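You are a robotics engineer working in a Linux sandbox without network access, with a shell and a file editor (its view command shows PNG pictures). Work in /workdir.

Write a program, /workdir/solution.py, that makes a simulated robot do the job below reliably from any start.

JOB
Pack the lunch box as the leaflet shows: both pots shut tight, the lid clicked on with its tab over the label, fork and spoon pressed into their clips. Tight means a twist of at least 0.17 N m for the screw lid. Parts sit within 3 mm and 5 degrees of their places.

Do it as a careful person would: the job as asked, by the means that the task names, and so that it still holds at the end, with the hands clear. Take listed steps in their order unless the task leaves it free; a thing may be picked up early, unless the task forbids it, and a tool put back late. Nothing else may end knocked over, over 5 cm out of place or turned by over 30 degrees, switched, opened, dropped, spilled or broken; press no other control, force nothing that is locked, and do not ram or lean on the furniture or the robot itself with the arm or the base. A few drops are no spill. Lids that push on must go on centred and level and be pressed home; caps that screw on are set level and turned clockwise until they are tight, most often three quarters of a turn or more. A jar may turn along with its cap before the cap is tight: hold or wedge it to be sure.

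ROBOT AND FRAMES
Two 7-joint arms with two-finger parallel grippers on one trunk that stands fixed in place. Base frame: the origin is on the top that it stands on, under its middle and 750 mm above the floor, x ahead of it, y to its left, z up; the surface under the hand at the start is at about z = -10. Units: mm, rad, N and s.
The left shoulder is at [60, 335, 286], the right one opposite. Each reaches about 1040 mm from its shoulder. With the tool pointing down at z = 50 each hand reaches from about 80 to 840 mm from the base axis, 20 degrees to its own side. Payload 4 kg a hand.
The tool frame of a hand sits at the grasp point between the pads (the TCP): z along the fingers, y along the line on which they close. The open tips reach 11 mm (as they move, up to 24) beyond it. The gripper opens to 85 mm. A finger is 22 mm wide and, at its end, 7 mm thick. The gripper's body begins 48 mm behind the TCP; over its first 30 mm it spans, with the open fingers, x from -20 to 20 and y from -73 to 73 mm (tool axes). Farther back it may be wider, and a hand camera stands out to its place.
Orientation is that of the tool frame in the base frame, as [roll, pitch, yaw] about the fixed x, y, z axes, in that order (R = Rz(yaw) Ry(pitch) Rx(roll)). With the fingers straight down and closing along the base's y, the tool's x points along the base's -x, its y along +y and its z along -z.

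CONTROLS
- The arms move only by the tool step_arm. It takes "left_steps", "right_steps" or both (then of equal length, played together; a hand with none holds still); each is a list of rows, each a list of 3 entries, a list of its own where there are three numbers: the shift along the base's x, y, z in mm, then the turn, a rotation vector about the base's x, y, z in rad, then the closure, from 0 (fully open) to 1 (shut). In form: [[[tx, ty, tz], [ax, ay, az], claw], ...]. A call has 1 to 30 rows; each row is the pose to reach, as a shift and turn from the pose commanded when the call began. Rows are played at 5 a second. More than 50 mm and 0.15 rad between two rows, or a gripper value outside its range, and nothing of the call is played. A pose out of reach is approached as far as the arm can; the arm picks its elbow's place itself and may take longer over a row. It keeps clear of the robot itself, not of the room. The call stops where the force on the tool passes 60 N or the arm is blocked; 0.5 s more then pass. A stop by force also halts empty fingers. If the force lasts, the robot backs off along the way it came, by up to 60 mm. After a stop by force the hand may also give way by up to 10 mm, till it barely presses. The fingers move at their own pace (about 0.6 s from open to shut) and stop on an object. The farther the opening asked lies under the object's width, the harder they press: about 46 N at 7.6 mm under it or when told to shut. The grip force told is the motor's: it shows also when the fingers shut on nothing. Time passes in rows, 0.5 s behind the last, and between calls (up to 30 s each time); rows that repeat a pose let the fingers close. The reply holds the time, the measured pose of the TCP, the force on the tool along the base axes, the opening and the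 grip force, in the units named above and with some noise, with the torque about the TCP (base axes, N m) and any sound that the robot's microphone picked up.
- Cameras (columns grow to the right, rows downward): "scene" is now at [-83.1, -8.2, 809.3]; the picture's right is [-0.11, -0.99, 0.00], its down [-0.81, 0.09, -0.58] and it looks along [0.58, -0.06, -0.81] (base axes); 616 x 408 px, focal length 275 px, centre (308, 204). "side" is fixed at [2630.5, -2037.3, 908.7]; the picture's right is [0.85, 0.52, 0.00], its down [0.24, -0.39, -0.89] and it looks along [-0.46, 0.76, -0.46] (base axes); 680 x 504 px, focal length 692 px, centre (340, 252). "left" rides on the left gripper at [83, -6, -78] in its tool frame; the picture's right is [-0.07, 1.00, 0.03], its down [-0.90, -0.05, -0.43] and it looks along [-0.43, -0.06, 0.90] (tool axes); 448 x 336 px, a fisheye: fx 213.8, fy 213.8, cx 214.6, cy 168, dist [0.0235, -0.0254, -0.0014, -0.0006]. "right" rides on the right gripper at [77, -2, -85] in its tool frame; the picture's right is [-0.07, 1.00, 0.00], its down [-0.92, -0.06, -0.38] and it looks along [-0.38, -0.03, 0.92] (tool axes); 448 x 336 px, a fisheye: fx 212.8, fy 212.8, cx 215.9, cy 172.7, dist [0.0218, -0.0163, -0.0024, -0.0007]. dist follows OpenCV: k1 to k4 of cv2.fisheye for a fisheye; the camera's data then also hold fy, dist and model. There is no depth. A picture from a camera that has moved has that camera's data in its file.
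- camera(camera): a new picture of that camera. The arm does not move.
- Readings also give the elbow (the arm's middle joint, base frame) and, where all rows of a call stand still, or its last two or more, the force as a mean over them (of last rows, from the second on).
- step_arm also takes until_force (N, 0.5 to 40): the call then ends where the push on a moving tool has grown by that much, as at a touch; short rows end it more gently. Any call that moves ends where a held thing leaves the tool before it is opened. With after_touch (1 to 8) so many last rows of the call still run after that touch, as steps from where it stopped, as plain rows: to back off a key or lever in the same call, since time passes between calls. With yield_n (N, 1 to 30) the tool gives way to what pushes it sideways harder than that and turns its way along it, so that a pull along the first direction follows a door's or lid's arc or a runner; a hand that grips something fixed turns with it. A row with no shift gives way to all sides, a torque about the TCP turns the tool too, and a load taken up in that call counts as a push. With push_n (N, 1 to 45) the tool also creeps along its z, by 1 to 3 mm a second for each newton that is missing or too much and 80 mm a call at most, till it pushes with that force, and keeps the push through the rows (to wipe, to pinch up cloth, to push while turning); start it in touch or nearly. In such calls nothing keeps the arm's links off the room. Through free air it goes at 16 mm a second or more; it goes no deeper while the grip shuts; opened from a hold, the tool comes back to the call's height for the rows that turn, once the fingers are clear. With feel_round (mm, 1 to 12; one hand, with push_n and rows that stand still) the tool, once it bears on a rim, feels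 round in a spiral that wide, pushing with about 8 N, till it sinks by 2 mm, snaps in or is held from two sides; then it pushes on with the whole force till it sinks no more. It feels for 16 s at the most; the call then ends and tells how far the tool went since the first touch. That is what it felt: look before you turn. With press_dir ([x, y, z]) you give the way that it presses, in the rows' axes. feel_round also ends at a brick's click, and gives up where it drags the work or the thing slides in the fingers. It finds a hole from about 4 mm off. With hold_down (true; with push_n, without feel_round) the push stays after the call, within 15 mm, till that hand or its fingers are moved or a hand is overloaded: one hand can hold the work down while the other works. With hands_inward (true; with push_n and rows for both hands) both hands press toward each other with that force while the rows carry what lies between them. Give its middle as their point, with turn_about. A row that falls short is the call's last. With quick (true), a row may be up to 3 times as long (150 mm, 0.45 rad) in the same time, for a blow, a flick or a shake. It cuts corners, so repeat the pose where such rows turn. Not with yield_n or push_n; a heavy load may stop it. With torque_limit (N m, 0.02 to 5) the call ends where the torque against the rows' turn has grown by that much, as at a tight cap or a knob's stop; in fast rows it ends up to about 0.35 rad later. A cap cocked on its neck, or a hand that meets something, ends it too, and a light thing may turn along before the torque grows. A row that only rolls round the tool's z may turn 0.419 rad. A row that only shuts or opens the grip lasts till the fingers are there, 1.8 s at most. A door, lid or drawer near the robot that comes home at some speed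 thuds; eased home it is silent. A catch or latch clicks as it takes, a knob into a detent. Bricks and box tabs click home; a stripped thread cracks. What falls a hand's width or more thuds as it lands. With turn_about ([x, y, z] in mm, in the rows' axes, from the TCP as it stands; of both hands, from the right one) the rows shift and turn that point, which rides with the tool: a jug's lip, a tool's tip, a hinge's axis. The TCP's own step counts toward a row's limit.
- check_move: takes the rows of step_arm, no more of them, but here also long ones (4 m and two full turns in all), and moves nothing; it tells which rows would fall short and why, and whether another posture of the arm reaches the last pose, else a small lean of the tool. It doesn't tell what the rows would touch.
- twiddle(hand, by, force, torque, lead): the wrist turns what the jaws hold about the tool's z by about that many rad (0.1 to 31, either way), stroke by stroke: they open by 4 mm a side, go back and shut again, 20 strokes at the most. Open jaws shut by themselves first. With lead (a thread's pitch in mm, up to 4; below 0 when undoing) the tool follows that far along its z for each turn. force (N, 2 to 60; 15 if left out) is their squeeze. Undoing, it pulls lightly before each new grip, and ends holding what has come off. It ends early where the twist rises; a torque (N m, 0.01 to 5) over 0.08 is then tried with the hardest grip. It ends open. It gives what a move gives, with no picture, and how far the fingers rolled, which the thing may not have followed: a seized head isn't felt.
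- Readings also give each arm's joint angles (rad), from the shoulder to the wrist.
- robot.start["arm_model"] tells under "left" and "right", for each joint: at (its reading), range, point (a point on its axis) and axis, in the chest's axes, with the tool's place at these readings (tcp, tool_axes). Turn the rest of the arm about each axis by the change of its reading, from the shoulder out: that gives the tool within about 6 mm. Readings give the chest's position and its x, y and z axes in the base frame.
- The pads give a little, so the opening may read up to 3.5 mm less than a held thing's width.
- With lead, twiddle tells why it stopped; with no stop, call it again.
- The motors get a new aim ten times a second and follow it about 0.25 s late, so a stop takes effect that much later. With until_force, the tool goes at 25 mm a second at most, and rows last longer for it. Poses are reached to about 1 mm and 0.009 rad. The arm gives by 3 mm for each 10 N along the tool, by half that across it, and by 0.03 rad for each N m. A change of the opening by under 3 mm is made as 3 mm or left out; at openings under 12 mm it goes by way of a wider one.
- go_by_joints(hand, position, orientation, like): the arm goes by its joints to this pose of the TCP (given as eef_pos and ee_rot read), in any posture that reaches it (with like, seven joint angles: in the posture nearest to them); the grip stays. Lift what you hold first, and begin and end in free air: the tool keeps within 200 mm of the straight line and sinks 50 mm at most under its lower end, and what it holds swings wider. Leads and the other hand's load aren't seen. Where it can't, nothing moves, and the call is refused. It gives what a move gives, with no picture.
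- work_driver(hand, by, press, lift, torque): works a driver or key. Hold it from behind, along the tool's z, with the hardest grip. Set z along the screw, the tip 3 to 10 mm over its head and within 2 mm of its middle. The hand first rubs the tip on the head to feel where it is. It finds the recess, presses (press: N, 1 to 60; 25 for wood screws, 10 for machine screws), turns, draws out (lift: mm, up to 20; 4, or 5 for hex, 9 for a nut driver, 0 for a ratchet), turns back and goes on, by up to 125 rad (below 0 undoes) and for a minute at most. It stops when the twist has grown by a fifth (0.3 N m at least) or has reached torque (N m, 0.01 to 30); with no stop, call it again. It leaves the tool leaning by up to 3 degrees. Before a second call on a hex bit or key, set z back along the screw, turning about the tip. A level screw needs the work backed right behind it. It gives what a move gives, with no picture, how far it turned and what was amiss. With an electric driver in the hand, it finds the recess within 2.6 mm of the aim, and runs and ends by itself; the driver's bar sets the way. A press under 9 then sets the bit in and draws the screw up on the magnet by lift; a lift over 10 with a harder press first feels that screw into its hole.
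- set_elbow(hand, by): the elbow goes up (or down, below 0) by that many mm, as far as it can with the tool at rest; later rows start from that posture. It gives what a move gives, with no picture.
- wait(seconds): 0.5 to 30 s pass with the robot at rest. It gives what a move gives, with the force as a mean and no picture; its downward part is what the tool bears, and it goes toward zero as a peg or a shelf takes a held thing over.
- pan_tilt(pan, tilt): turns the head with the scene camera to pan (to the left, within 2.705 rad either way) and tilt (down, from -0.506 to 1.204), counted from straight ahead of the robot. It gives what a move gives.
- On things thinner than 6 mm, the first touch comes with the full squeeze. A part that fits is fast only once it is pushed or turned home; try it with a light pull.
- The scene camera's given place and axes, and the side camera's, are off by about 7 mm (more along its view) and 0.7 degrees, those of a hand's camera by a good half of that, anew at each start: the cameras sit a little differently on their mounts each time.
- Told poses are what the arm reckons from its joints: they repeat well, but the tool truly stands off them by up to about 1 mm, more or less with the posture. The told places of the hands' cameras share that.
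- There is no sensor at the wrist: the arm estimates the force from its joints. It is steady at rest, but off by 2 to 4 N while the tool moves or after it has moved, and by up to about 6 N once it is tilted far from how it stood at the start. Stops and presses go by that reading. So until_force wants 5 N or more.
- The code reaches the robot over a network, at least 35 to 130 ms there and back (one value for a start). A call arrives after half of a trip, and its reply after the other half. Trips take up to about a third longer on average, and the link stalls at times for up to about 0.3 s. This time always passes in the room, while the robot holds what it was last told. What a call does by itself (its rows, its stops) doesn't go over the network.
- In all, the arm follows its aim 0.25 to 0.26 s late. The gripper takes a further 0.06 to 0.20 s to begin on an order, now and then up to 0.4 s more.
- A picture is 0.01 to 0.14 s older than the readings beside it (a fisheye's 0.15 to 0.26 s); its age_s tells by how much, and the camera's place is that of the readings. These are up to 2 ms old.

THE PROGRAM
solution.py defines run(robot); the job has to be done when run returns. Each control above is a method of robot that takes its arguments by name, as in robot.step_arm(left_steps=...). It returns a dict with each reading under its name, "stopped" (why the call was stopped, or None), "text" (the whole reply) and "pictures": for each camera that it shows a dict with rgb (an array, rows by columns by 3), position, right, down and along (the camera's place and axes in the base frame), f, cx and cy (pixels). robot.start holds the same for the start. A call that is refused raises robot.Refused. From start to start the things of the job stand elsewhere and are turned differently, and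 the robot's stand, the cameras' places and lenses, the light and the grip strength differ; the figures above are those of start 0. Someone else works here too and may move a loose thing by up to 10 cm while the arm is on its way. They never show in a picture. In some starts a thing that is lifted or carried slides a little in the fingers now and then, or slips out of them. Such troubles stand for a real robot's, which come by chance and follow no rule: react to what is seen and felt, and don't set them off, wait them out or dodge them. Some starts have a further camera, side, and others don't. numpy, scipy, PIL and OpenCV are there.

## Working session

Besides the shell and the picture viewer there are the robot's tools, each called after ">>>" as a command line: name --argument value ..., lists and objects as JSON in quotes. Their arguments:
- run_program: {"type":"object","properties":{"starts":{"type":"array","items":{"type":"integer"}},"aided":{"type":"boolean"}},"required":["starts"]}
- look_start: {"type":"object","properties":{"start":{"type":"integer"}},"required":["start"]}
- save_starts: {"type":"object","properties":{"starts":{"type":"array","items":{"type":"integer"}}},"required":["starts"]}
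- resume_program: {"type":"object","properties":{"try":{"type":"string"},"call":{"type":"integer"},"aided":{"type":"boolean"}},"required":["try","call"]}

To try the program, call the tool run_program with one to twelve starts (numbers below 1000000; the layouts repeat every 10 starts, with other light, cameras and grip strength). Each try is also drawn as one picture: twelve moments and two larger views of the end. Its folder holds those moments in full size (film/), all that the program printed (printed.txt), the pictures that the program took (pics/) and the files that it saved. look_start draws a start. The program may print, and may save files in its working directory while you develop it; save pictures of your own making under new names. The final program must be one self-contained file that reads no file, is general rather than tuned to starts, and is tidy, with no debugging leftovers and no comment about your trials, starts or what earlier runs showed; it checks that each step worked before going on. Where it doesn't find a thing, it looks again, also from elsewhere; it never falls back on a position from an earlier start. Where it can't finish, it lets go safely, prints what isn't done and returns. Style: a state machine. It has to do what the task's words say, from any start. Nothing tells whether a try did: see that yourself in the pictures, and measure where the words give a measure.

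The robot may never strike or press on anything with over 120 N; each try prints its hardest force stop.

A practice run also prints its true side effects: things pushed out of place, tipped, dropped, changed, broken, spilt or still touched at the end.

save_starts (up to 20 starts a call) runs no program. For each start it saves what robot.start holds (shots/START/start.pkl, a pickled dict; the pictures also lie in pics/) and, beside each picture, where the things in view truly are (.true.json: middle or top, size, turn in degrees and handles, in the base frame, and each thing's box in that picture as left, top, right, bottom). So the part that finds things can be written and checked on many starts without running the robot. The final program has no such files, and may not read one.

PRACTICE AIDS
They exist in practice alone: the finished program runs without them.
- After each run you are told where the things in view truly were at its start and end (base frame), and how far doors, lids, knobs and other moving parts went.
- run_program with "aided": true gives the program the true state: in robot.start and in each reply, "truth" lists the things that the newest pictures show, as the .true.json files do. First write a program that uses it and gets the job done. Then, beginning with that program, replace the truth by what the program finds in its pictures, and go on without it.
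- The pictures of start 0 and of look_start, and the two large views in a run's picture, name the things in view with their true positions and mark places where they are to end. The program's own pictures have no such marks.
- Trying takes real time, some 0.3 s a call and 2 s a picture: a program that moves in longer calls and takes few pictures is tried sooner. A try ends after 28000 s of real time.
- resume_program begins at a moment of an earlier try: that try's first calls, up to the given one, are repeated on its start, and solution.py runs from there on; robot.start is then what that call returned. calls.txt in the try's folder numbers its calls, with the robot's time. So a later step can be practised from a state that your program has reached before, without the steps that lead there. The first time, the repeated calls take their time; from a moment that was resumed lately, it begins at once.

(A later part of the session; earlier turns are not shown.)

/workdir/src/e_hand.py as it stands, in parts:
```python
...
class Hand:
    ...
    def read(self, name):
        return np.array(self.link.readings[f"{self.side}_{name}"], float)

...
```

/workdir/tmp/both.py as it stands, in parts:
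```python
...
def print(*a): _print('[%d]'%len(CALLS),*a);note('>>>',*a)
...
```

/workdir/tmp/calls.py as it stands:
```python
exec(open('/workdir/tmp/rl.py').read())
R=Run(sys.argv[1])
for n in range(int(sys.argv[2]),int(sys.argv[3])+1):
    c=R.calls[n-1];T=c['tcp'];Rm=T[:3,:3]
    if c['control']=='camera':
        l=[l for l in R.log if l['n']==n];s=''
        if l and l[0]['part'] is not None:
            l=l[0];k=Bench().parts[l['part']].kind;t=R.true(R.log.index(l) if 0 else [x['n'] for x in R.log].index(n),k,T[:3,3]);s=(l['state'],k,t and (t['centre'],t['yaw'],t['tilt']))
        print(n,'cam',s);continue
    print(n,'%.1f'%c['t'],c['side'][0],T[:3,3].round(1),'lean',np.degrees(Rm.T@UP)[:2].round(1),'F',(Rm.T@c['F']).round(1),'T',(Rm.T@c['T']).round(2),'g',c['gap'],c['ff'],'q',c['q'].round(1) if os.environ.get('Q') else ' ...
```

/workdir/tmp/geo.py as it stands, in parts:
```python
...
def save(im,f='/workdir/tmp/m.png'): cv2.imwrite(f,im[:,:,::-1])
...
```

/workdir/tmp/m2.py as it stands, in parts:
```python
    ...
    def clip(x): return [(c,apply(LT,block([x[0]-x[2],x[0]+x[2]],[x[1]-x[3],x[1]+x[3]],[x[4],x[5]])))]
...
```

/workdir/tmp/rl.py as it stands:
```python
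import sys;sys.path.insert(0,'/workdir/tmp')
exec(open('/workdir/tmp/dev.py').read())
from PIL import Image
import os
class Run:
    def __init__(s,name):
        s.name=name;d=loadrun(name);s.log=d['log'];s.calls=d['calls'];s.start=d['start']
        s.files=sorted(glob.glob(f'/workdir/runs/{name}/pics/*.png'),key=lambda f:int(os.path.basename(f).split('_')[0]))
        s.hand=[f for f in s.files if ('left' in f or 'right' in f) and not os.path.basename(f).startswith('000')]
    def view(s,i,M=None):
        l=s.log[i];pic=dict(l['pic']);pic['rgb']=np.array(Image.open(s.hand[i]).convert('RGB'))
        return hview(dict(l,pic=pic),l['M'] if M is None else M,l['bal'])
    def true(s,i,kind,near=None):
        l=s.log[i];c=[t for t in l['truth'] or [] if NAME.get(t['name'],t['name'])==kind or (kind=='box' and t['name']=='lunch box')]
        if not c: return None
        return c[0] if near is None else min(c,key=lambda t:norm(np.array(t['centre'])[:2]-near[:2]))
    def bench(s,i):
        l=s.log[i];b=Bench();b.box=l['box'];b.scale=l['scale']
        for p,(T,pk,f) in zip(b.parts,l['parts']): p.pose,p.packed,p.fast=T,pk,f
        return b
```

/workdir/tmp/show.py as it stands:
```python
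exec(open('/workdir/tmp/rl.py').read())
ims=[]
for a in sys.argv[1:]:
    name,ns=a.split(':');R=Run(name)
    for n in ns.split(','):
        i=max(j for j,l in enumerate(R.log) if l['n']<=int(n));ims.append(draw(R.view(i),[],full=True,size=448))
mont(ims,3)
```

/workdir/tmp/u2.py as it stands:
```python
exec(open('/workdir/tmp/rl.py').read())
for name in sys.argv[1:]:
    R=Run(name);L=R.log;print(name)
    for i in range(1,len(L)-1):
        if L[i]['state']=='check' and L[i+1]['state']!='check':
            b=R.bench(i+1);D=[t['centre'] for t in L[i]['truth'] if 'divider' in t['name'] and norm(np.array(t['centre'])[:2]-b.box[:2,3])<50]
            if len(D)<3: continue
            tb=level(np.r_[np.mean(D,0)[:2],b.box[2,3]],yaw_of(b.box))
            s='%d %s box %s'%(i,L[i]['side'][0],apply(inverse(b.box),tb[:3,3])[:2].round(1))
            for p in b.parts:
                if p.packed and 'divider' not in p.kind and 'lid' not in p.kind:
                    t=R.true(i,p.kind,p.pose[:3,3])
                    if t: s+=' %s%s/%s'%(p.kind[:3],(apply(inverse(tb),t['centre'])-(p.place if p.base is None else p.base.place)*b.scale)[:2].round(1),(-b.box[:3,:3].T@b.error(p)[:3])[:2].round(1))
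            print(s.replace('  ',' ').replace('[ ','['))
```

>>> run_program --starts '[78,79,80,81,82,83,84,85,86,87]' --aided true

```text
start 78: the program ran to its end; ended at 1244 s after 852 calls; force stops 0; side effects: none; picture: runs/036_start78/film.png
truly, at the start (base frame, mm): long divider middle [322.0, -49.0, 26.0], turned 96.0 degrees; short divider middle [571.0, -62.0, 26.0], turned 111.0 degrees; short divider middle [560.0, 112.0, 26.0], turned -58.0 degrees; dip pot middle [309.0, 207.0, 24.0], turned -26.0 degrees; raisin pot middle [367.0, 339.0, 24.0], turned 178.0 degrees; baking cup middle [473.0, 166.0, 17.0], turned 98.0 degrees; mini quiche middle [306.0, 142.0, 19.0], turned 104.0 degrees; baking cup middle [461.0, 251.0, 17.0], turned 98.0 degrees; mini quiche middle [547.0, 263.0, 19.0], turned 153.0 degrees; clementine middle [315.0, 297.0, 26.0], turned 167.0 degrees; ice pack middle [445.0, 342.0, 19.0], turned -15.0 degrees; snap lid middle [409.0, 150.0, 12.0], turned -44.0 degrees; screw lid middle [372.0, 240.0, 12.0], turned -3.0 degrees; lunch box lid middle [437.0, -263.0, 21.0], turned -86.0 degrees; lunch fork middle [567.0, -257.0, 18.0], turned 98.0 degrees; lunch spoon middle [618.0, -266.0, 18.0], turned 112.0 degrees
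truly, at the end (base frame, mm): long divider middle [451.0, -12.0, 30.0], turned 98.0 degrees; short divider middle [456.0, -48.0, 30.0], turned 8.0 degrees; short divider middle [446.0, 24.0, 30.0], turned 8.0 degrees; dip pot middle [423.0, -89.0, 28.0], turned -43.0 degrees; raisin pot middle [499.0, -78.0, 28.0], turned -73.0 degrees; baking cup middle [489.0, -6.0, 21.0], turned -3.0 degrees; mini quiche middle [414.0, -18.0, 26.0], turned 164.0 degrees; baking cup middle [414.0, -18.0, 21.0], turned 154.0 degrees; mini quiche middle [489.0, -6.0, 26.0], turned 29.0 degrees; clementine middle [404.0, 54.0, 30.0], turned 152.0 degrees; ice pack middle [479.0, 64.0, 23.0], turned -81.0 degrees; snap lid middle [423.0, -89.0, 43.0], turned -134.0 degrees; screw lid middle [499.0, -78.0, 43.0], turned -1.0 degrees; lunch box lid middle [455.0, -12.0, 66.0], turned 98.0 degrees; lunch fork middle [496.0, -8.0, 72.0], turned 98.0 degrees; lunch spoon middle [408.0, -20.0, 72.0], turned 98.0 degrees
[852] The lunch box is packed.

start 79: the program ran to its end; ended at 1323 s after 877 calls; force stops 0; side effects: none; picture: runs/036_start79/film.png
truly, at the start (base frame, mm): long divider middle [323.0, -18.0, 27.0], turned -102.0 degrees; short divider middle [531.0, -156.0, 27.0], turned 50.0 degrees; short divider middle [574.0, -2.0, 27.0], turned 83.0 degrees; dip pot middle [373.0, 119.0, 26.0], turned -29.0 degrees; raisin pot middle [479.0, 296.0, 26.0], turned 83.0 degrees; baking cup middle [516.0, 101.0, 19.0], turned 78.0 degrees; mini quiche middle [383.0, 201.0, 21.0], turned -67.0 degrees; baking cup middle [533.0, 182.0, 19.0], turned 78.0 degrees; mini quiche middle [535.0, 254.0, 21.0], turned 73.0 degrees; clementine middle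 [407.0, 280.0, 28.0], turned 75.0 degrees; ice pack middle [599.0, 153.0, 20.0], turned 165.0 degrees; snap lid middle [469.0, 206.0, 14.0], turned 100.0 degrees; screw lid middle [442.0, 98.0, 14.0], turned 104.0 degrees; lunch box lid middle [343.0, -280.0, 22.0], turned -112.0 degrees; lunch fork middle [457.0, -317.0, 19.0], turned -102.0 degrees; lunch spoon middle [507.0, -314.0, 20.0], turned 69.0 degrees
truly, at the end (base frame, mm): long divider middle [437.0, -54.0, 31.0], turned -103.0 degrees; short divider middle [429.0, -88.0, 31.0], turned 167.0 degrees; dip pot middle [385.0, -114.0, 29.0], turned 30.0 degrees; raisin pot middle [456.0, -131.0, 29.0], turned 102.0 degrees; baking cup middle [401.0, -46.0, 23.0], turned -46.0 degrees; mini quiche middle [401.0, -46.0, 28.0], turned -98.0 degrees; baking cup middle [472.0, -62.0, 23.0], turned 156.0 degrees; mini quiche middle [471.0, -62.0, 28.0], turned 117.0 degrees; clementine middle [417.0, 22.0, 31.0], turned 120.0 degrees; ice pack middle [487.0, 6.0, 24.0], turned 77.0 degrees; snap lid middle [385.0, -114.0, 44.0], turned 55.0 degrees; screw lid middle [456.0, -131.0, 44.0], turned -180.0 degrees; lunch box lid middle [441.0, -55.0, 66.0], turned 77.0 degrees; lunch fork middle [479.0, -65.0, 72.0], turned 77.0 degrees; lunch spoon middle [394.0, -46.0, 72.0], turned 77.0 degrees
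[877] The lunch box is packed.

start 80: the program ran to its end; ended at 1179 s after 714 calls; force stops 0; side effects: none; picture: runs/036_start80/film.png
truly, at the start (base frame, mm): long divider middle [362.0, -115.0, 21.0], turned -71.0 degrees; short divider middle [607.0, -219.0, 21.0], turned 76.0 degrees; short divider middle [596.0, -10.0, 21.0], turned -85.0 degrees; dip pot middle [364.0, 30.0, 19.0], turned 94.0 degrees; raisin pot middle [422.0, 194.0, 19.0], turned -100.0 degrees; baking cup middle [517.0, 42.0, 13.0], turned 94.0 degrees; mini quiche middle [580.0, 109.0, 15.0], turned -102.0 degrees; baking cup middle [511.0, 125.0, 13.0], turned 94.0 degrees; mini quiche middle [368.0, 103.0, 15.0], turned -149.0 degrees; clementine middle [483.0, 206.0, 21.0], turned 29.0 degrees; ice pack middle [349.0, 205.0, 14.0], turned -12.0 degrees; snap lid middle [422.0, 49.0, 7.0], turned -153.0 degrees; screw lid middle [438.0, 110.0, 7.0], turned 60.0 degrees; lunch box lid middle [460.0, -374.0, 16.0], turned -86.0 degrees; lunch fork middle [574.0, -383.0, 13.0], turned -76.0 degrees; lunch spoon middle [628.0, -373.0, 13.0], turned 94.0 degrees
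truly, at the end (base frame, mm): long divider middle [458.0, -121.0, 25.0], turned -89.0 degrees; short divider middle [458.0, -86.0, 25.0], turned 1.0 degrees; short divider middle [459.0, -156.0, 25.0], turned -179.0 degrees; dip pot middle [425.0, -196.0, 23.0], turned 91.0 degrees; raisin pot middle [498.0, -193.0, 23.0], turned -65.0 degrees; baking cup middle [510.0, 50.0, 13.0], turned 71.0 degrees; mini quiche middle [580.0, 109.0, 15.0], turned -102.0 degrees; baking cup middle [501.0, -31.0, 29.0], turned 55.0 degrees; mini quiche middle [368.0, 103.0, 15.0], turned -149.0 degrees; clementine middle [483.0, 206.0, 21.0], turned 29.0 degrees; ice pack middle [349.0, 205.0, 14.0], turned -12.0 degrees; snap lid middle [425.0, -196.0, 38.0], turned 144.0 degrees; screw lid middle [498.0, -193.0, 38.0], turned -16.0 degrees; lunch box lid middle [460.0, -373.0, 16.0], turned -86.0 degrees; lunch fork middle [574.0, -383.0, 13.0], turned -76.0 degrees; lunch spoon middle [628.0, -373.0, 13.0], turned 94.0 degrees
[487] CARRY: the baking cup has slipped from the fingers
[714] Not done: baking cup, baking cup, quiche, quiche, ice pack, clementine, box lid, fork, spoon

start 81: the program ran to its end; ended at 1306 s after 858 calls; force stops 0; side effects: none; picture: runs/036_start81/film.png
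truly, at the start (base frame, mm): long divider middle [314.0, -135.0, 26.0], turned -54.0 degrees; short divider middle [583.0, -63.0, 26.0], turned -68.0 degrees; short divider middle [479.0, 80.0, 26.0], turned -54.0 degrees; dip pot middle [161.0, 144.0, 25.0], turned 31.0 degrees; raisin pot middle [184.0, 85.0, 25.0], turned 28.0 degrees; baking cup middle [370.0, 102.0, 18.0], turned 126.0 degrees; mini quiche middle [227.0, 186.0, 20.0], turned 112.0 degrees; baking cup middle [320.0, 171.0, 18.0], turned 126.0 degrees; mini quiche middle [270.0, 228.0, 20.0], turned 17.0 degrees; clementine middle [245.0, -6.0, 26.0], turned 142.0 degrees; ice pack middle [393.0, 197.0, 19.0], turned 163.0 degrees; snap lid middle [246.0, 125.0, 13.0], turned -72.0 degrees; screw lid middle [292.0, 52.0, 13.0], turned 145.0 degrees; lunch box lid middle [546.0, -304.0, 21.0], turned -69.0 degrees; lunch fork middle [640.0, -204.0, 18.0], turned 122.0 degrees; lunch spoon middle [687.0, -196.0, 18.0], turned 126.0 degrees
truly, at the end (base frame, mm): long divider middle [433.0, -65.0, 30.0], turned -54.0 degrees; short divider middle [413.0, -36.0, 30.0], turned -144.0 degrees; short divider middle [454.0, -94.0, 30.0], turned 36.0 degrees; dip pot middle [445.0, -144.0, 28.0], turned 32.0 degrees; raisin pot middle [506.0, -101.0, 28.0], turned -78.0 degrees; baking cup middle [403.0, -86.0, 21.0], turned 135.0 degrees; mini quiche middle [463.0, -43.0, 26.0], turned 127.0 degrees; baking cup middle [463.0, -43.0, 21.0], turned -64.0 degrees; mini quiche middle [404.0, -86.0, 26.0], turned -58.0 degrees; clementine middle [360.0, -28.0, 30.0], turned -112.0 degrees; ice pack middle [420.0, 14.0, 23.0], turned 128.0 degrees; snap lid middle [445.0, -144.0, 43.0], turned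 -56.0 degrees; screw lid middle [506.0, -101.0, 43.0], turned -76.0 degrees; lunch box lid middle [437.0, -63.0, 66.0], turned 126.0 degrees; lunch fork middle [470.0, -40.0, 71.0], turned 126.0 degrees; lunch spoon middle [399.0, -93.0, 71.0], turned 126.0 degrees
[858] The lunch box is packed.

start 82: the program ran to its end; ended at 1343 s after 886 calls; force stops 0; side effects: none; picture: runs/036_start82/film.png
truly, at the start (base frame, mm): long divider middle [341.0, -109.0, 22.0], turned -71.0 degrees; short divider middle [592.0, -179.0, 22.0], turned 114.0 degrees; short divider middle [578.0, -9.0, 22.0], turned 118.0 degrees; dip pot middle [311.0, 111.0, 21.0], turned -128.0 degrees; raisin pot middle [321.0, 51.0, 21.0], turned -65.0 degrees; baking cup middle [496.0, 61.0, 14.0], turned 95.0 degrees; mini quiche middle [566.0, 134.0, 16.0], turned 3.0 degrees; baking cup middle [488.0, 145.0, 14.0], turned 95.0 degrees; mini quiche middle [302.0, 204.0, 16.0], turned -97.0 degrees; clementine middle [458.0, 246.0, 23.0], turned -159.0 degrees; ice pack middle [392.0, 232.0, 16.0], turned -60.0 degrees; snap lid middle [401.0, 39.0, 9.0], turned 89.0 degrees; screw lid middle [399.0, 124.0, 9.0], turned 136.0 degrees; lunch box lid middle [450.0, -381.0, 18.0], turned -94.0 degrees; lunch fork middle [569.0, -360.0, 14.0], turned -85.0 degrees; lunch spoon middle [609.0, -347.0, 15.0], turned 84.0 degrees
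truly, at the end (base frame, mm): long divider middle [464.0, -114.0, 26.0], turned -85.0 degrees; short divider middle [461.0, -79.0, 26.0], turned -175.0 degrees; short divider middle [467.0, -150.0, 26.0], turned -175.0 degrees; dip pot middle [433.0, -189.0, 25.0], turned -113.0 degrees; raisin pot middle [507.0, -182.0, 25.0], turned -111.0 degrees; baking cup middle [501.0, -110.0, 18.0], turned 111.0 degrees; mini quiche middle [501.0, -110.0, 23.0], turned -12.0 degrees; baking cup middle [428.0, -118.0, 18.0], turned 86.0 degrees; mini quiche middle [428.0, -117.0, 23.0], turned -113.0 degrees; clementine middle [421.0, -46.0, 27.0], turned 171.0 degrees; ice pack middle [495.0, -40.0, 19.0], turned -84.0 degrees; snap lid middle [433.0, -189.0, 40.0], turned 86.0 degrees; screw lid middle [507.0, -182.0, 40.0], turned -86.0 degrees; lunch box lid middle [468.0, -114.0, 62.0], turned 95.0 degrees; lunch fork middle [508.0, -112.0, 68.0], turned 95.0 degrees; lunch spoon middle [421.0, -120.0, 68.0], turned 95.0 degrees
[886] The lunch box is packed.

start 83: the program ran to its end; ended at 1780 s after 1136 calls; force stops 0; side effects: none; picture: runs/036_start83/film.png
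truly, at the start (base frame, mm): long divider middle [348.0, -66.0, 23.0], turned -87.0 degrees; short divider middle [604.0, -157.0, 23.0], turned 109.0 degrees; short divider middle [592.0, 25.0, 23.0], turned 117.0 degrees; dip pot middle [433.0, 273.0, 21.0], turned 133.0 degrees; raisin pot middle [517.0, 298.0, 21.0], turned 26.0 degrees; baking cup middle [512.0, 119.0, 14.0], turned 93.0 degrees; mini quiche middle [360.0, 193.0, 16.0], turned -42.0 degrees; baking cup middle [508.0, 206.0, 14.0], turned 93.0 degrees; mini quiche middle [351.0, 127.0, 16.0], turned 63.0 degrees; clementine middle [349.0, 278.0, 23.0], turned 179.0 degrees; ice pack middle [586.0, 210.0, 16.0], turned 54.0 degrees; snap lid middle [444.0, 188.0, 9.0], turned -160.0 degrees; screw lid middle [414.0, 100.0, 9.0], turned -90.0 degrees; lunch box lid middle [436.0, -345.0, 18.0], turned -91.0 degrees; lunch fork middle [552.0, -339.0, 14.0], turned -95.0 degrees; lunch spoon middle [614.0, -332.0, 15.0], turned 84.0 degrees
truly, at the end (base frame, mm): long divider middle [473.0, -60.0, 26.0], turned -88.0 degrees; short divider middle [474.0, -97.0, 26.0], turned -178.0 degrees; short divider middle [472.0, -23.0, 26.0], turned -178.0 degrees; dip pot middle [437.0, -136.0, 25.0], turned 104.0 degrees; raisin pot middle [513.0, -133.0, 25.0], turned 76.0 degrees; baking cup middle [434.0, -62.0, 18.0], turned 173.0 degrees; mini quiche middle [435.0, -63.0, 23.0], turned -146.0 degrees; baking cup middle [511.0, -59.0, 18.0], turned -32.0 degrees; mini quiche middle [512.0, -57.0, 23.0], turned 77.0 degrees; clementine middle [432.0, 13.0, 27.0], turned 149.0 degrees; ice pack middle [509.0, 17.0, 20.0], turned 92.0 degrees; snap lid middle [437.0, -136.0, 41.0], turned 80.0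 degrees; screw lid middle [513.0, -133.0, 41.0], turned -95.0 degrees; lunch box lid middle [477.0, -60.0, 63.0], turned 92.0 degrees; lunch fork middle [519.0, -60.0, 70.0], turned 92.0 degrees; lunch spoon middle [427.0, -63.0, 70.0], turned 92.0 degrees
[83] CARRY: the long divider has slipped from the fingers
[211] SEAT: the short divider stops 39 mm over its place
[409] CARRY: the dip pot has slipped from the fingers
[1136] The lunch box is packed.

start 84: the program ran to its end; ended at 1278 s after 868 calls; force stops 0; side effects: none; picture: runs/036_start84/film.png
truly, at the start (base frame, mm): long divider middle [338.0, -110.0, 23.0], turned -79.0 degrees; short divider middle [590.0, -157.0, 23.0], turned 66.0 degrees; short divider middle [577.0, 19.0, 23.0], turned 78.0 degrees; dip pot middle [302.0, 222.0, 21.0], turned -1.0 degrees; raisin pot middle [316.0, 160.0, 21.0], turned 21.0 degrees; baking cup middle [491.0, 91.0, 14.0], turned 98.0 degrees; mini quiche middle [409.0, 247.0, 16.0], turned 137.0 degrees; baking cup middle [480.0, 175.0, 14.0], turned 98.0 degrees; mini quiche middle [469.0, 259.0, 16.0], turned 179.0 degrees; clementine middle [327.0, 92.0, 23.0], turned -62.0 degrees; ice pack middle [553.0, 169.0, 16.0], turned -121.0 degrees; snap lid middle [407.0, 176.0, 9.0], turned -25.0 degrees; screw lid middle [425.0, 71.0, 9.0], turned 131.0 degrees; lunch box lid middle [453.0, -332.0, 18.0], turned -87.0 degrees; lunch fork middle [572.0, -330.0, 15.0], turned -89.0 degrees; lunch spoon middle [629.0, -323.0, 15.0], turned 98.0 degrees
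truly, at the end (base frame, mm): long divider middle [469.0, -85.0, 27.0], turned -84.0 degrees; short divider middle [465.0, -49.0, 27.0], turned 6.0 degrees; short divider middle [473.0, -120.0, 27.0], turned 6.0 degrees; dip pot middle [439.0, -160.0, 25.0], turned -16.0 degrees; raisin pot middle [513.0, -152.0, 25.0], turned -37.0 degrees; baking cup middle [432.0, -89.0, 18.0], turned 175.0 degrees; mini quiche middle [505.0, -81.0, 23.0], turned 17.0 degrees; baking cup middle [505.0, -81.0, 18.0], turned -12.0 degrees; mini quiche middle [433.0, -88.0, 23.0], turned -121.0 degrees; clementine middle [424.0, -17.0, 27.0], turned -138.0 degrees; ice pack middle [497.0, -10.0, 20.0], turned 96.0 degrees; snap lid middle [439.0, -160.0, 40.0], turned -116.0 degrees; screw lid middle [513.0, -152.0, 40.0], turned 73.0 degrees; lunch box lid middle [473.0, -85.0, 62.0], turned 96.0 degrees; lunch fork middle [513.0, -82.0, 68.0], turned 96.0 degrees; lunch spoon middle [425.0, -92.0, 68.0], turned 96.0 degrees
[868] The lunch box is packed.

start 85: the program ran to its end; ended at 1743 s after 1084 calls; force stops 0; side effects: none; picture: runs/036_start85/film.png
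truly, at the start (base frame, mm): long divider middle [327.0, -14.0, 25.0], turned -82.0 degrees; short divider middle [582.0, -90.0, 25.0], turned -59.0 degrees; short divider middle [570.0, 102.0, 25.0], turned -78.0 degrees; dip pot middle [424.0, 354.0, 23.0], turned 171.0 degrees; raisin pot middle [363.0, 317.0, 23.0], turned 3.0 degrees; baking cup middle [468.0, 180.0, 16.0], turned 98.0 degrees; mini quiche middle [300.0, 311.0, 18.0], turned 127.0 degrees; baking cup middle [456.0, 264.0, 16.0], turned 98.0 degrees; mini quiche middle [312.0, 137.0, 18.0], turned -159.0 degrees; clementine middle [308.0, 227.0, 25.0], turned -172.0 degrees; ice pack middle [529.0, 264.0, 18.0], turned 5.0 degrees; snap lid middle [382.0, 243.0, 11.0], turned 167.0 degrees; screw lid middle [403.0, 163.0, 11.0], turned -8.0 degrees; lunch box lid middle [439.0, -279.0, 20.0], turned -80.0 degrees; lunch fork middle [568.0, -249.0, 16.0], turned -70.0 degrees; lunch spoon middle [605.0, -246.0, 17.0], turned 102.0 degrees
truly, at the end (base frame, mm): long divider middle [444.0, 3.0, 29.0], turned -83.0 degrees; short divider middle [449.0, -32.0, 29.0], turned 7.0 degrees; short divider middle [440.0, 39.0, 29.0], turned 7.0 degrees; dip pot middle [415.0, -73.0, 27.0], turned -144.0 degrees; raisin pot middle [490.0, -63.0, 27.0], turned 10.0 degrees; baking cup middle [407.0, -1.0, 20.0], turned 83.0 degrees; mini quiche middle [406.0, -1.0, 25.0], turned -158.0 degrees; baking cup middle [481.0, 8.0, 20.0], turned 154.0 degrees; mini quiche middle [482.0, 8.0, 25.0], turned -100.0 degrees; clementine middle [398.0, 71.0, 29.0], turned -157.0 degrees; ice pack middle [471.0, 79.0, 22.0], turned -82.0 degrees; snap lid middle [415.0, -73.0, 42.0], turned 136.0 degrees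; screw lid middle [490.0, -63.0, 42.0], turned 111.0 degrees; lunch box lid middle [448.0, 4.0, 64.0], turned 97.0 degrees; lunch fork middle [489.0, 8.0, 70.0], turned 97.0 degrees; lunch spoon middle [400.0, -4.0, 70.0], turned 97.0 degrees
[158] SEAT: the short divider stops 29 mm over its place
[282] CARRY: the raisin pot has slipped from the fingers
[797] CARRY: the ice pack has slipped from the fingers
[1084] The lunch box is packed.

start 86: the program ran to its end; ended at 1355 s after 884 calls; force stops 0; side effects: none; picture: runs/036_start86/film.png
truly, at the start (base frame, mm): long divider middle [342.0, -123.0, 21.0], turned -53.0 degrees; short divider middle [559.0, -59.0, 21.0], turned 116.0 degrees; short divider middle [480.0, 109.0, 21.0], turned -50.0 degrees; dip pot middle [229.0, 200.0, 19.0], turned -152.0 degrees; raisin pot middle [187.0, 75.0, 19.0], turned 43.0 degrees; baking cup middle [371.0, 109.0, 13.0], turned 127.0 degrees; mini quiche middle [165.0, 157.0, 15.0], turned -122.0 degrees; baking cup middle [321.0, 175.0, 13.0], turned 127.0 degrees; mini quiche middle [393.0, 210.0, 15.0], turned -152.0 degrees; clementine middle [239.0, -7.0, 21.0], turned -141.0 degrees; ice pack middle [266.0, 253.0, 14.0], turned -38.0 degrees; snap lid middle [272.0, 122.0, 8.0], turned -16.0 degrees; screw lid middle [303.0, 43.0, 8.0], turned 32.0 degrees; lunch box lid middle [564.0, -274.0, 16.0], turned 133.0 degrees; lunch fork middle [649.0, -207.0, 13.0], turned 127.0 degrees; lunch spoon middle [700.0, -175.0, 13.0], turned 124.0 degrees
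truly, at the end (base frame, mm): long divider middle [434.0, -52.0, 25.0], turned -53.0 degrees; short divider middle [413.0, -25.0, 25.0], turned -143.0 degrees; short divider middle [456.0, -80.0, 25.0], turned 37.0 degrees; dip pot middle [446.0, -130.0, 23.0], turned -152.0 degrees; raisin pot middle [504.0, -87.0, 23.0], turned 78.0 degrees; baking cup middle [463.0, -30.0, 16.0], turned -19.0 degrees; mini quiche middle [405.0, -75.0, 21.0], turned 56.0 degrees; baking cup middle [404.0, -75.0, 16.0], turned 137.0 degrees; mini quiche middle [462.0, -30.0, 21.0], turned -123.0 degrees; clementine middle [363.0, -18.0, 25.0], turned 159.0 degrees; ice pack middle [419.0, 26.0, 18.0], turned -52.0 degrees; snap lid middle [446.0, -130.0, 38.0], turned -1.0 degrees; screw lid middle [504.0, -87.0, 38.0], turned -161.0 degrees; lunch box lid middle [437.0, -51.0, 60.0], turned 127.0 degrees; lunch fork middle [470.0, -28.0, 65.0], turned 127.0 degrees; lunch spoon middle [401.0, -81.0, 65.0], turned 127.0 degrees
[884] The lunch box is packed.

start 87: the program ran to its end; ended at 1341 s after 878 calls; force stops 0; side effects: none; picture: runs/036_start87/film.png
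truly, at the start (base frame, mm): long divider middle [332.0, -60.0, 25.0], turned -86.0 degrees; short divider middle [600.0, -119.0, 25.0], turned -73.0 degrees; short divider middle [584.0, 47.0, 25.0], turned -58.0 degrees; dip pot middle [354.0, 110.0, 24.0], turned 37.0 degrees; raisin pot middle [459.0, 330.0, 24.0], turned 132.0 degrees; baking cup middle [493.0, 146.0, 17.0], turned 96.0 degrees; mini quiche middle [571.0, 245.0, 19.0], turned -143.0 degrees; baking cup middle [484.0, 232.0, 17.0], turned 96.0 degrees; mini quiche middle [319.0, 308.0, 19.0], turned 173.0 degrees; clementine middle [319.0, 234.0, 26.0], turned -167.0 degrees; ice pack middle [397.0, 321.0, 18.0], turned 103.0 degrees; snap lid middle [428.0, 133.0, 11.0], turned 33.0 degrees; screw lid middle [418.0, 201.0, 11.0], turned 175.0 degrees; lunch box lid middle [445.0, -287.0, 20.0], turned 86.0 degrees; lunch fork middle [582.0, -279.0, 17.0], turned -83.0 degrees; lunch spoon middle [620.0, -280.0, 17.0], turned 96.0 degrees
truly, at the end (base frame, mm): long divider middle [460.0, -33.0, 29.0], turned -85.0 degrees; short divider middle [463.0, -69.0, 29.0], turned -175.0 degrees; short divider middle [457.0, 4.0, 29.0], turned -175.0 degrees; dip pot middle [428.0, -109.0, 27.0], turned 5.0 degrees; raisin pot middle [504.0, -102.0, 27.0], turned 169.0 degrees; baking cup middle [422.0, -36.0, 20.0], turned 85.0 degrees; mini quiche middle [498.0, -29.0, 26.0], turned -174.0 degrees; baking cup middle [498.0, -28.0, 20.0], turned 62.0 degrees; mini quiche middle [422.0, -35.0, 26.0], turned 82.0 degrees; clementine middle [415.0, 38.0, 29.0], turned 87.0 degrees; ice pack middle [490.0, 44.0, 22.0], turned -84.0 degrees; snap lid middle [428.0, -109.0, 43.0], turned 28.0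 degrees; screw lid middle [504.0, -102.0, 43.0], turned 12.0 degrees; lunch box lid middle [464.0, -32.0, 65.0], turned 96.0 degrees; lunch fork middle [505.0, -30.0, 71.0], turned 95.0 degrees; lunch spoon middle [415.0, -39.0, 71.0], turned 96.0 degrees
[878] The lunch box is packed.
```

```bash
cd /workdir && sed -n '/== LOCATE baking cup/,$p' runs/036_start80/trace.txt | cut -c1-190; for s in 78 79 81 82 83 84 85 86 87; do python tmp/u2.py 036_start$s | tail -1 | sed 's/\/\[[^]]*\]//g'; done
```

```text
 469  723.8 == LOCATE baking cup
 473  731.0 locate right m 99 99 true-est [-0.9 -0.2 -1. ] yaw 0.0 tilt 0 gap 85.1 0.1 w -0.2
 484  741.8 grasp right m 74 true-est [ 0.5 -0.5 -2. ] yaw 0.0 tilt 0 gap 35.5 2.9 w -0.2
 487  747.3    in hand SLID 0.32 [-1.7  1.8  1.   0.   0.4  0. ] 0.00 [-0.4 -0.4 -2.4  0.  -1.6  0. ] true-est [104.9 -61.5  44.1] yaw 0.0 tilt 80 gap 38.1
 487  747.3 >>> CARRY: the baking cup has slipped from the fingers
 487  747.3 recover right 
 505  781.5 take_stock [('baking cup', '')]
 505  781.5 == SEARCH baking cup
 521  815.8 search left m 22 44 43 43 41 29 35 23 30 32 47 48 33
 531  836.5 retrieve left 
 539  854.0 drag left 
 539  854.0 == SEARCH baking cup
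 556  882.5 search left m 12 35 36 37 49 22 29 21 27 37 42 40 27
 570  910.1 retrieve right 
 577  927.0 drag right 
 577  927.0 == SEARCH baking cup
 594  954.8 search right m 3 34 34 31 30 34 35 19 32 32 43 25 29
 607  980.5 retrieve left 
 614  994.1 drag left 
 614  994.1 == SEARCH baking cup
 631 1021.9 search left m 73 41 42 44 32 41 33 25 24 25 33 39 25
 641 1040.3 retrieve left 
 648 1052.0 drag left 
 648 1052.0 == SEARCH baking cup
 664 1079.3 search left m 71 41 40 42 36 40 28 22 19 26 31 41 25
 673 1098.5 retrieve left 
 680 1110.2 drag left 
 680 1110.2 == SEARCH baking cup
 697 1138.2 search left m 72 38 38 39 32 33 35 22 23 28 31 20 28
 705 1157.1 retrieve left 
 713 1175.2 drag left 
 713 1175.2 == FINISH baking cup
 714 1179.2 >>> Not done: baking cup, baking cup, quiche, quiche, ice pack, clementine, box lid, fork, spoon
 714 1179.2 finish left 
164 r box [0.8 1.1] rai[0.4 -1.2] dip[-0.2 0.8] bak[0.8 -1.1] bak[-0.9 0.1] qui[0.8 -1.1] qui[-0.9 0.1] ice[-0.7 -0.6] cle[-0.5 0.2] for[-2.1 -45.1] spo[-2. 44.7]
174 r box [0.2 -0.7] rai[-0.1 0.6] dip[0.4 0.6] bak[0.1 0.6] bak[-0.3 0.3] qui[-0.1 1.6] qui[-0.3 0.3] ice[-0.8 1.4] cle[-1.1 0.1] for[-1.2 -43.4] spo[-1.9 43.7]
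165 r box [0.6 -0.1] rai[-0.5 0.5] dip[1.4 1.1] bak[0.1 0.4] bak[1.5 0.1] qui[0.1 0.4] qui[0.9 -0.7] ice[-0.  0.8] cle[2.1 -0.1] for[-1.7 -44.1] spo[-1.7 44.5]
175 r box [-0.4 0.2] rai[0.3 -0.4] dip[-0.8 -0.1] bak[1. -1.2] bak[-1.1 -0.8] qui[2. -0.3] qui[-0.1 -0.9] ice[-0.2 0.2] cle[-0.3 0.4] for[-1.6 -45. ] spo[-2.5 44.3]
236 r box [-0.7 0. ] rai[0.3 0.5] dip[-0.6 0.5] bak[-0.  0.5] bak[-1.  0.5] qui[1. -0.5] qui[-2.  0.6] ice[1.6 0.5] cle[-0.3 0.5] for[-1.2 -46. ] spo[-1.8 46.1]
165 r box [0.8 -1.7] rai[0.2 0.6] dip[0.1 0.7] bak[-0.2 1. ] bak[-0.4 0.1] qui[-0.2 1. ] qui[0.5 -1. ] ice[-0.5 1.4] cle[0.3 0.4] for[-2. -44.] spo[-2.6 44.5]
220 r box [0.7 -0.3] rai[0.6 0.1] dip[-0.3 0.2] bak[0.1 0.3] bak[0.3 0.3] qui[-0. -0.7] qui[0.4 1.3] ice[-0.2 1.5] cle[0.8 0.4] for[-0.9 -44.9] spo[-1.9 43.9]
182 r box [0.4 -0.1] rai[0.5 2.1] dip[1.6 1.4] bak[0.4 0.1] bak[0.4 1.4] qui[1. 0.9] qui[-0.2 0.6] ice[1.2 1.1] cle[0.2 -0.6] for[-2.3 -43.1] spo[-2.6 43.9]
174 r box [-0.1 -0.6] rai[-0.  0.7] dip[0.3 1.2] bak[1. -0.4] bak[0.3 0.2] qui[0. -0.3] qui[1.3 0.1] ice[0.2 0.7] cle[1.4 0.1] for[-1.6 -45. ] spo[-2. 45.4]
```

```bash
cd /workdir && python tmp/show.py 036_start80:484,508,510,512,514,542,544,546,548; python tmp/calls.py 036_start80 483 487 | cut -c1-150; python tmp/calls.py 036_start80 520 580 | grep -v "n [12]  $" | cut -c1-150
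```

```text
483 741.8 r [512.1 125.9  32.4] lean [ 0.3 -0. ] F [-2.4 -0.4 -2.2] T [-0.06  0.47 -0.09] g 35.5 2.9 q  n 3  
484 cam ('grasp', 'baking cup', ([512.0, 126.0, 14.0], 92.0, 0))
485 744.5 r [512.  125.1  91.3] lean [ 0.2 -0. ] F [-0.9 -1.5  1.2] T [-0.32  0.16  0.08] g 39.7 0.1 q  n 6  
486 747.3 r [ 493.  -156.3   93.2] lean [0.3 0.2] F [ 0.6 -1.4  0.6] T [-0.18 -0.06  0.06] g 38.1 0.0 q  n 11  
487 cam ('carry', 'baking cup', ([514.0, -37.0, 29.0], 25.0, 80))
520 815.8 l [627.6 -32.9 125.5] lean [-0.1  0.1] F [-0.4  0.6 -0.5] T [ 0.02  0.18 -0.38] g 85.1 0.1 q  n 14  
521 cam ('search', 'baking cup', ([514.0, -37.0, 29.0], 25.0, 80))
522 824.4 l [533.  -34.7 134. ] lean [ 7.9 -4.3] F [1.  0.3 0.3] T [ 0.17 -0.11 -0.31] g 47.4 0.0 q  n 21  
523 826.7 l [505.6 -34.9  99.6] lean [ 9.9 -5.6] F [ 0.2 -1.5 -1. ] T [-0.08 -0.02 -0.36] g 47.4 0.0 q  n 9  
524 827.9 l [508.5 -37.6  80.6] lean [ 9.9 -5.6] F [ 0.6 -1.5  0.9] T [-0.35 -0.05 -0.33] g 47.4 0.0 q  n 3  
527 831.8 l [510.9 -39.9  62.7] lean [ 9.5 -5.5] F [-0.2 -1.3 -1.9] T [-0.07 -0.03 -0.4 ] g 47.4 0.1 q  n 11 6 row 9 (left hand): the force on the too
528 833.1 l [511.  -40.3  62.7] lean [ 9.5 -5.4] F [ 0.6  0.3 -0.7] T [-0.   -0.19 -0.28] g 47.4 0.1 q  n 7 6 row 4 (left hand): the force on the tool
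530 835.0 l [510.7 -39.7  63.5] lean [ 9.6 -5.5] F [-0.  -0.3  0.9] T [ 0.03 -0.07 -0.09] g 47.4 0.1 q  n 3  
531 836.5 l [505.9 -34.9  99.5] lean [10.  -5.4] F [-0.2 -0.3 -0.1] T [ 0.03 -0.15 -0.28] g 47.4 0.1 q  n 5  
532 839.8 l [512.7 -34.9  89.9] lean [ 0.1 -0.1] F [ 1.2 -1.3 -1.1] T [-0.11 -0.23 -0.33] g 0.0 32.4 q  n 13  
533 843.1 l [514.2 -36.3  67.6] lean [0.2 0. ] F [2.6 0.8 0.4] T [ 0.16 -0.35 -0.28] g 0.0 31.5 q  n 28 6 row 13 (left hand): the force on the tool ch
534 846.0 l [513.  -35.7  49.7] lean [-0.2 -0.3] F [ 0.6  0.6 -0.3] T [ 0.06 -0.15 -0.38] g 0.0 32.1 q  n 23 6 row 12 (left hand): the force on the to
535 847.5 l [514.  -36.2  49.3] lean [-0.2 -0.4] F [-0.4  0.8  0.2] T [ 0.08 -0.14 -0.37] g 0.0 32.1 q  n 14 6 row 4 (left hand): the force on the too
538 852.5 l [512.7 -48.3  43.6] lean [-0.4 -0.1] F [ 3.5 -2.4 -1.5] T [-0.09 -0.47 -0.04] g 0.0 32.2 q  n 14  
539 854.0 l [514.  -49.4  61. ] lean [-0.4  0. ] F [ 0.3 -0.   0.1] T [-0.04 -0.15 -0.13] g 0.0 32.1 q  n 5  
540 855.9 l [514.1 -49.9 114. ] lean [-0.1 -0. ] F [ 0.4 -1.7  0.1] T [-0.19 -0.06 -0.25] g 0.0 32.3 q  n 4  
541 859.9 l [512.5 -48.3 125.9] lean [-0.1 -0.2] F [-0.3  0.7 -0.2] T [-0.17 -0.01 -0.33] g 85.1 0.0 q  n 17  
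542 cam ('search', 'baking cup', ([521.0, -25.0, 30.0], 43.0, 85))
543 863.2 l [512.8 -49.6 126.8] lean [-0.   0.1] F [-0.2  0.1  2.3] T [ 0.11 -0.06 -0.11] g 85.1 0.0 q  n 12  
544 cam ('search', 'baking cup', ([521.0, -25.0, 30.0], 43.0, 85))
545 866.8 l [513.3 -49.5 126.4] lean [-0.1  0. ] F [ 1.4 -0.6 -0.5] T [ 0.   -0.2  -0.22] g 85.1 0.0 q  n 13  
546 cam ('search', 'baking cup', ([521.0, -25.0, 30.0], 43.0, 85))
547 870.2 l [512.9 -48.2 125.7] lean [-0.1  0.1] F [2.3 3.  1.9] T [ 0.53 -0.31 -0.22] g 85.1 0.1 q  n 12  
548 cam ('search', 'baking cup', ([521.0, -25.0, 30.0], 43.0, 85))
549 872.1 l [632.8 -45.1 126.6] lean [ 0.3 -0.4] F [-1.2 -0.4  0.5] T [-0.04  0.05 -0.31] g 85.1 0.0 q  n 4  
550 cam ('search', 'baking cup', ([521.0, -25.0, 30.0], 43.0, 85))
551 875.9 l [ 524.7 -169.4  126.2] lean [0.1 0.2] F [ 1.6 -0.   1. ] T [-0.09 -0.44 -0.19] g 85.1 0.0 q  n 14  
552 cam ('search', 'baking cup', ([521.0, -25.0, 30.0], 43.0, 85))
553 879.4 l [393.5 -57.7 127.3] lean [-0.3 -0. ] F [-0.8 -1.4  0.1] T [-0.22 -0.02 -0.28] g 85.1 0.0 q  n 13  
554 cam ('search', 'baking cup', ([521.0, -25.0, 30.0], 43.0, 85))
555 882.5 l [495.4  69.8 125.3] lean [0.1 0.2] F [0.4 0.2 2.5] T [ 0.09 -0.08 -0.16] g 85.1 0.1 q  n 10  
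556 cam ('search', 'baking cup', ([517.0, 42.0, 13.0], 94.0, 0))
557 891.6 l [544.7 398.2 258.7] lean [0.  0.1] F [ 2.4 -0.8  0.2] T [-0.16 -0.45 -0.24] g 85.1 0.0 q  n 21  
558 893.3 l [560.  499.8 285.9] lean [-0.  -0.3] F [0.3 0.2 1. ] T [ 0.07  0.04 -0.32] g 85.1 0.1 q  n 6  
559 898.2 r [ 500.4 -130.4  159.6] lean [ 7.1 23.2] F [-0.9 -0.9 -1.3] T [-0.06  0.24  0.04] g 47.4 0.1 q  n 21  
560 900.5 r [488.3 -51.3  92.8] lean [ 8.3 27.9] F [ 0.6 -0.1 -1.8] T [ 0.13  0.19 -0.06] g 47.4 0.0 q  n 9  
564 904.2 r [499.3 -45.9  73.9] lean [ 8.4 27.9] F [ 0.5 -1.5 -1.3] T [-0.09  0.1   0.14] g 47.4 0.1 q  n 11 6 row 3 (right hand): the force on the to
565 905.3 r [499.8 -45.8  73.8] lean [ 8.4 27.8] F [ 0.6 -1.  -2.2] T [-0.08  0.06  0.14] g 47.4 0.0 q  n 14 6 row 3 (right hand): the force on the to
569 908.7 r [499.5 -45.7  74.7] lean [ 8.3 27.9] F [ 0.6 -2.3 -1.8] T [-0.2   0.09  0.16] g 47.4 0.1 q  n 3  
570 910.1 r [488.1 -51.5  93.1] lean [ 8.3 27.9] F [-0.5 -1.   0.5] T [-0.03  0.13  0.22] g 47.4 0.1 q  n 4  
571 914.9 r [522.  -23.7  90.2] lean [ 0.2 -0.4] F [-1.8 -0.7 -0.8] T [-0.05  0.31 -0.  ] g 0.0 28.8 q  n 21  
572 919.4 r [522.  -24.4  48.7] lean [0.  0.1] F [-2.1  0.3 -1.8] T [0.09 0.34 0.02] g 0.0 28.8 q  n 28 6 row 20 (right hand): the force on the tool c
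573 920.6 r [522.4 -24.2  48.7] lean [0.1 0.1] F [-1.6  0.8 -1.3] T [0.2  0.3  0.02] g 0.0 29.0 q  n 14 6 row 3 (right hand): the force on the tool ch
576 925.7 r [521.3 -38.7  44.2] lean [0.1 0.1] F [-1.2 -0.7  0.8] T [ 0.03  0.16 -0.03] g 0.0 29.6 q  n 14  
577 927.0 r [522.4 -38.   60. ] lean [0.1 0.1] F [-1.7 -1.1  1.2] T [-0.04  0.24  0.13] g 0.0 29.0 q  n 4  
578 928.7 r [522.8 -38.1 114.3] lean [0.1 0.1] F [-0.7 -1.7  1.5] T [-0.15  0.09  0.05] g 0.0 29.1 q  n 4  
579 932.4 r [520.7 -37.3 126.4] lean [ 0.  -0.3] F [0.3 2.1 0.5] T [ 0.22 -0.01 -0.01] g 85.1 0.1 q  n 16  
580 cam ('search', 'baking cup', ([516.0, -9.0, 31.0], 134.0, 87))
```

View /workdir/tmp/m.png

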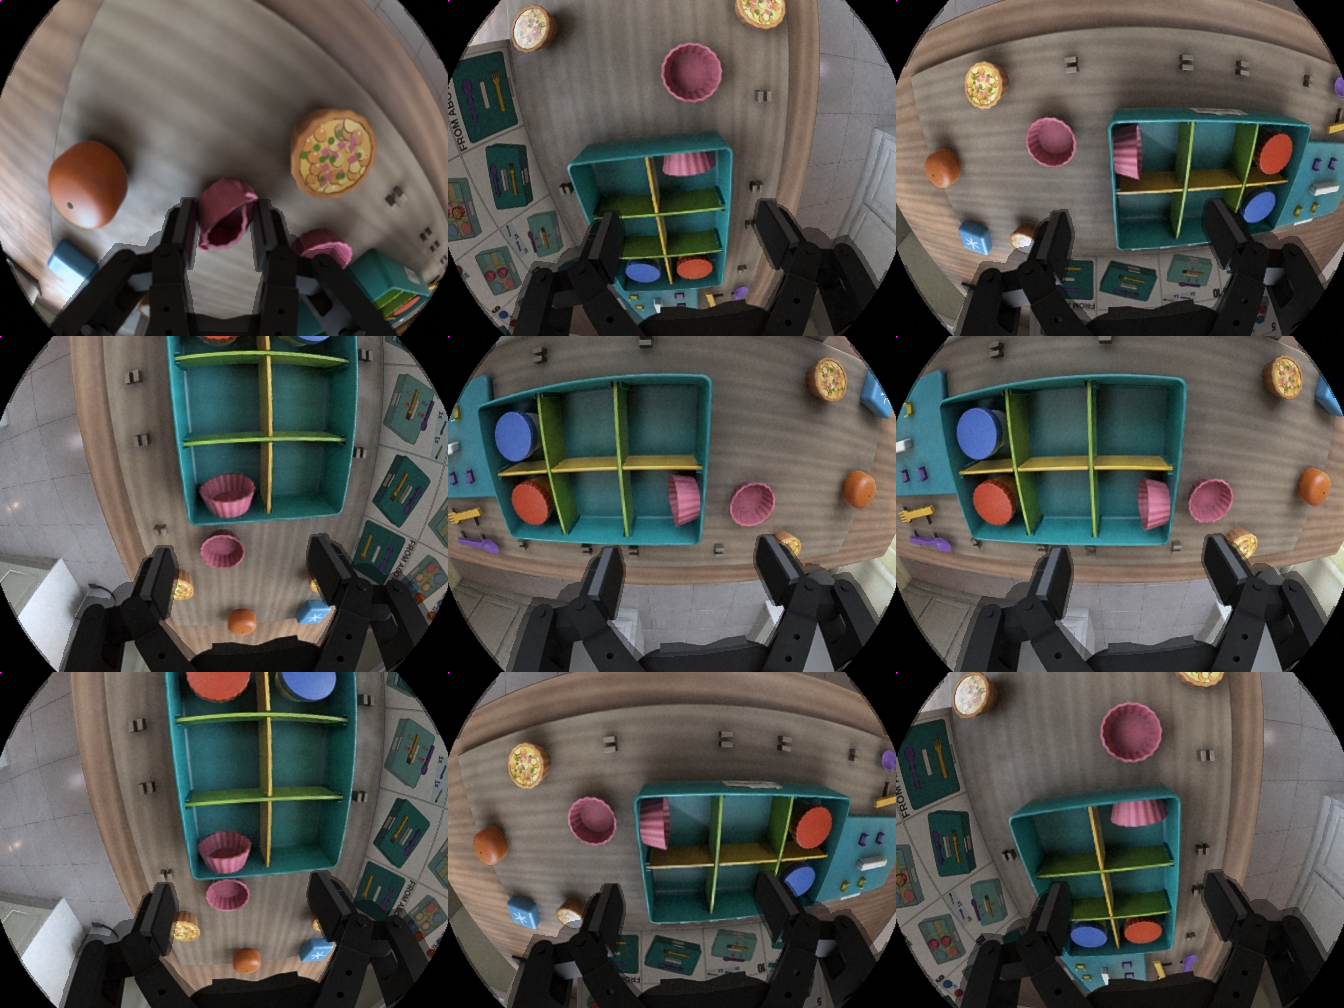

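```bash
cd /workdir && cat > tmp/y2.py <<'EOF'
exec(open('/workdir/tmp/rl.py').read())
import glob
ims=[]
for d in sorted(glob.glob('runs/03[056]_*')):
    R=Run(d[5:]);s=d[5:]
    for i,l in enumerate(R.log[:-1]):
        if l['state']=='grasp' and R.log[i+1]['state']=='carry' and l['part'] in(7,8):
            n=l['n'];s+=' | ask %.1f: '%(37*l['scale'])+' '.join('%.1f/%.1f'%(c['gap'],c['ff']) for c in R.calls[n-1:n+2])
            v=R.view(i);im=np.uint8((v.rgb*1.5).clip(0,1)*255)[150:280,155:285];ims.append(im)
    print(s)
while len(ims)%9: ims.append(ims[0]*0)
Image.fromarray(np.vstack([np.hstack(ims[k:k+9]) for k in range(0,len(ims),9)])).save('tmp/m.png')
EOF
python tmp/y2.py
```

```text
030_start58 | ask 38.0: 36.4/2.5 36.0/0.6 36.0/0.7 | ask 38.0: 38.7/2.8 38.0/0.6 38.0/0.4
030_start59 | ask 37.1: 36.5/3.6 35.5/1.0 35.5/0.8 | ask 37.1: 35.5/3.4 34.9/0.2 34.9/1.0
030_start60 | ask 37.0: 37.6/2.2 37.2/0.9 37.2/0.5 | ask 37.0: 37.6/1.6 37.6/0.8 37.6/1.0
030_start61 | ask 37.6: 38.0/2.3 37.6/0.7 37.6/0.1 | ask 37.6: 38.0/1.6 37.6/1.0 37.6/0.9
035_start70 | ask 37.0: 35.2/2.1 34.8/0.4 34.8/0.2 | ask 37.0: 37.2/1.5 37.2/1.0 37.2/0.5
035_start71
035_start72 | ask 37.6: 38.1/2.2 37.6/0.0 37.6/0.1 | ask 37.6: 38.1/2.6 37.6/1.2 37.6/0.0
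035_start73 | ask 38.9: 37.6/2.1 37.2/0.7 37.2/0.3 | ask 38.9: 40.0/2.6 39.2/0.5 39.2/0.5
035_start74 | ask 37.6: 36.0/2.9 35.1/0.3 35.1/0.5 | ask 37.6: 38.1/2.5 37.5/1.0 37.5/1.0
035_start75 | ask 37.8: 36.9/4.5 38.8/0.2 34.7/0.1 | ask 37.8: 38.4/1.8 38.1/0.8 38.1/0.7
035_start76 | ask 36.9: 35.6/2.7 35.2/0.6 35.2/0.1 | ask 36.9: 37.6/1.2 37.2/0.6 37.2/0.5
035_start77 | ask 38.3: 39.2/2.5 38.5/0.2 38.5/0.1 | ask 38.3: 38.9/2.1 38.5/0.5 38.5/0.8
036_start78 | ask 37.9: 38.8/2.1 38.4/0.6 38.4/0.4 | ask 37.9: 38.8/1.4 38.4/0.4 38.4/0.1
036_start79 | ask 37.0: 37.6/1.7 37.2/0.9 37.2/0.3 | ask 37.0: 38.0/2.4 37.2/0.4 37.2/0.1
036_start80 | ask 37.0: 35.5/2.9 39.7/0.1 38.1/0.0
036_start81 | ask 37.5: 38.0/2.0 37.6/0.9 37.6/0.6 | ask 37.5: 38.0/2.0 37.6/1.3 37.6/0.1
036_start82 | ask 37.5: 36.0/3.2 34.4/0.4 34.4/0.1 | ask 37.5: 38.0/1.8 37.6/1.1 37.6/0.7
036_start83 | ask 39.0: 38.0/4.8 36.8/0.5 36.8/0.1 | ask 39.0: 39.6/2.8 39.3/0.5 39.3/0.7
036_start84 | ask 37.7: 35.8/2.1 35.5/0.5 35.5/0.3 | ask 37.7: 38.1/2.3 37.8/0.4 37.8/0.5
036_start85 | ask 37.8: 37.6/3.9 36.4/0.0 36.4/0.5 | ask 37.8: 37.2/3.8 36.4/0.4 36.4/0.9
036_start86 | ask 36.9: 37.4/2.3 37.1/0.4 37.1/0.5 | ask 36.9: 37.4/1.1 37.1/0.9 37.1/0.6
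036_start87 | ask 38.4: 38.9/2.5 38.4/0.3 38.4/0.3 | ask 38.4: 38.9/1.1 38.4/0.3 38.4/0.5
```

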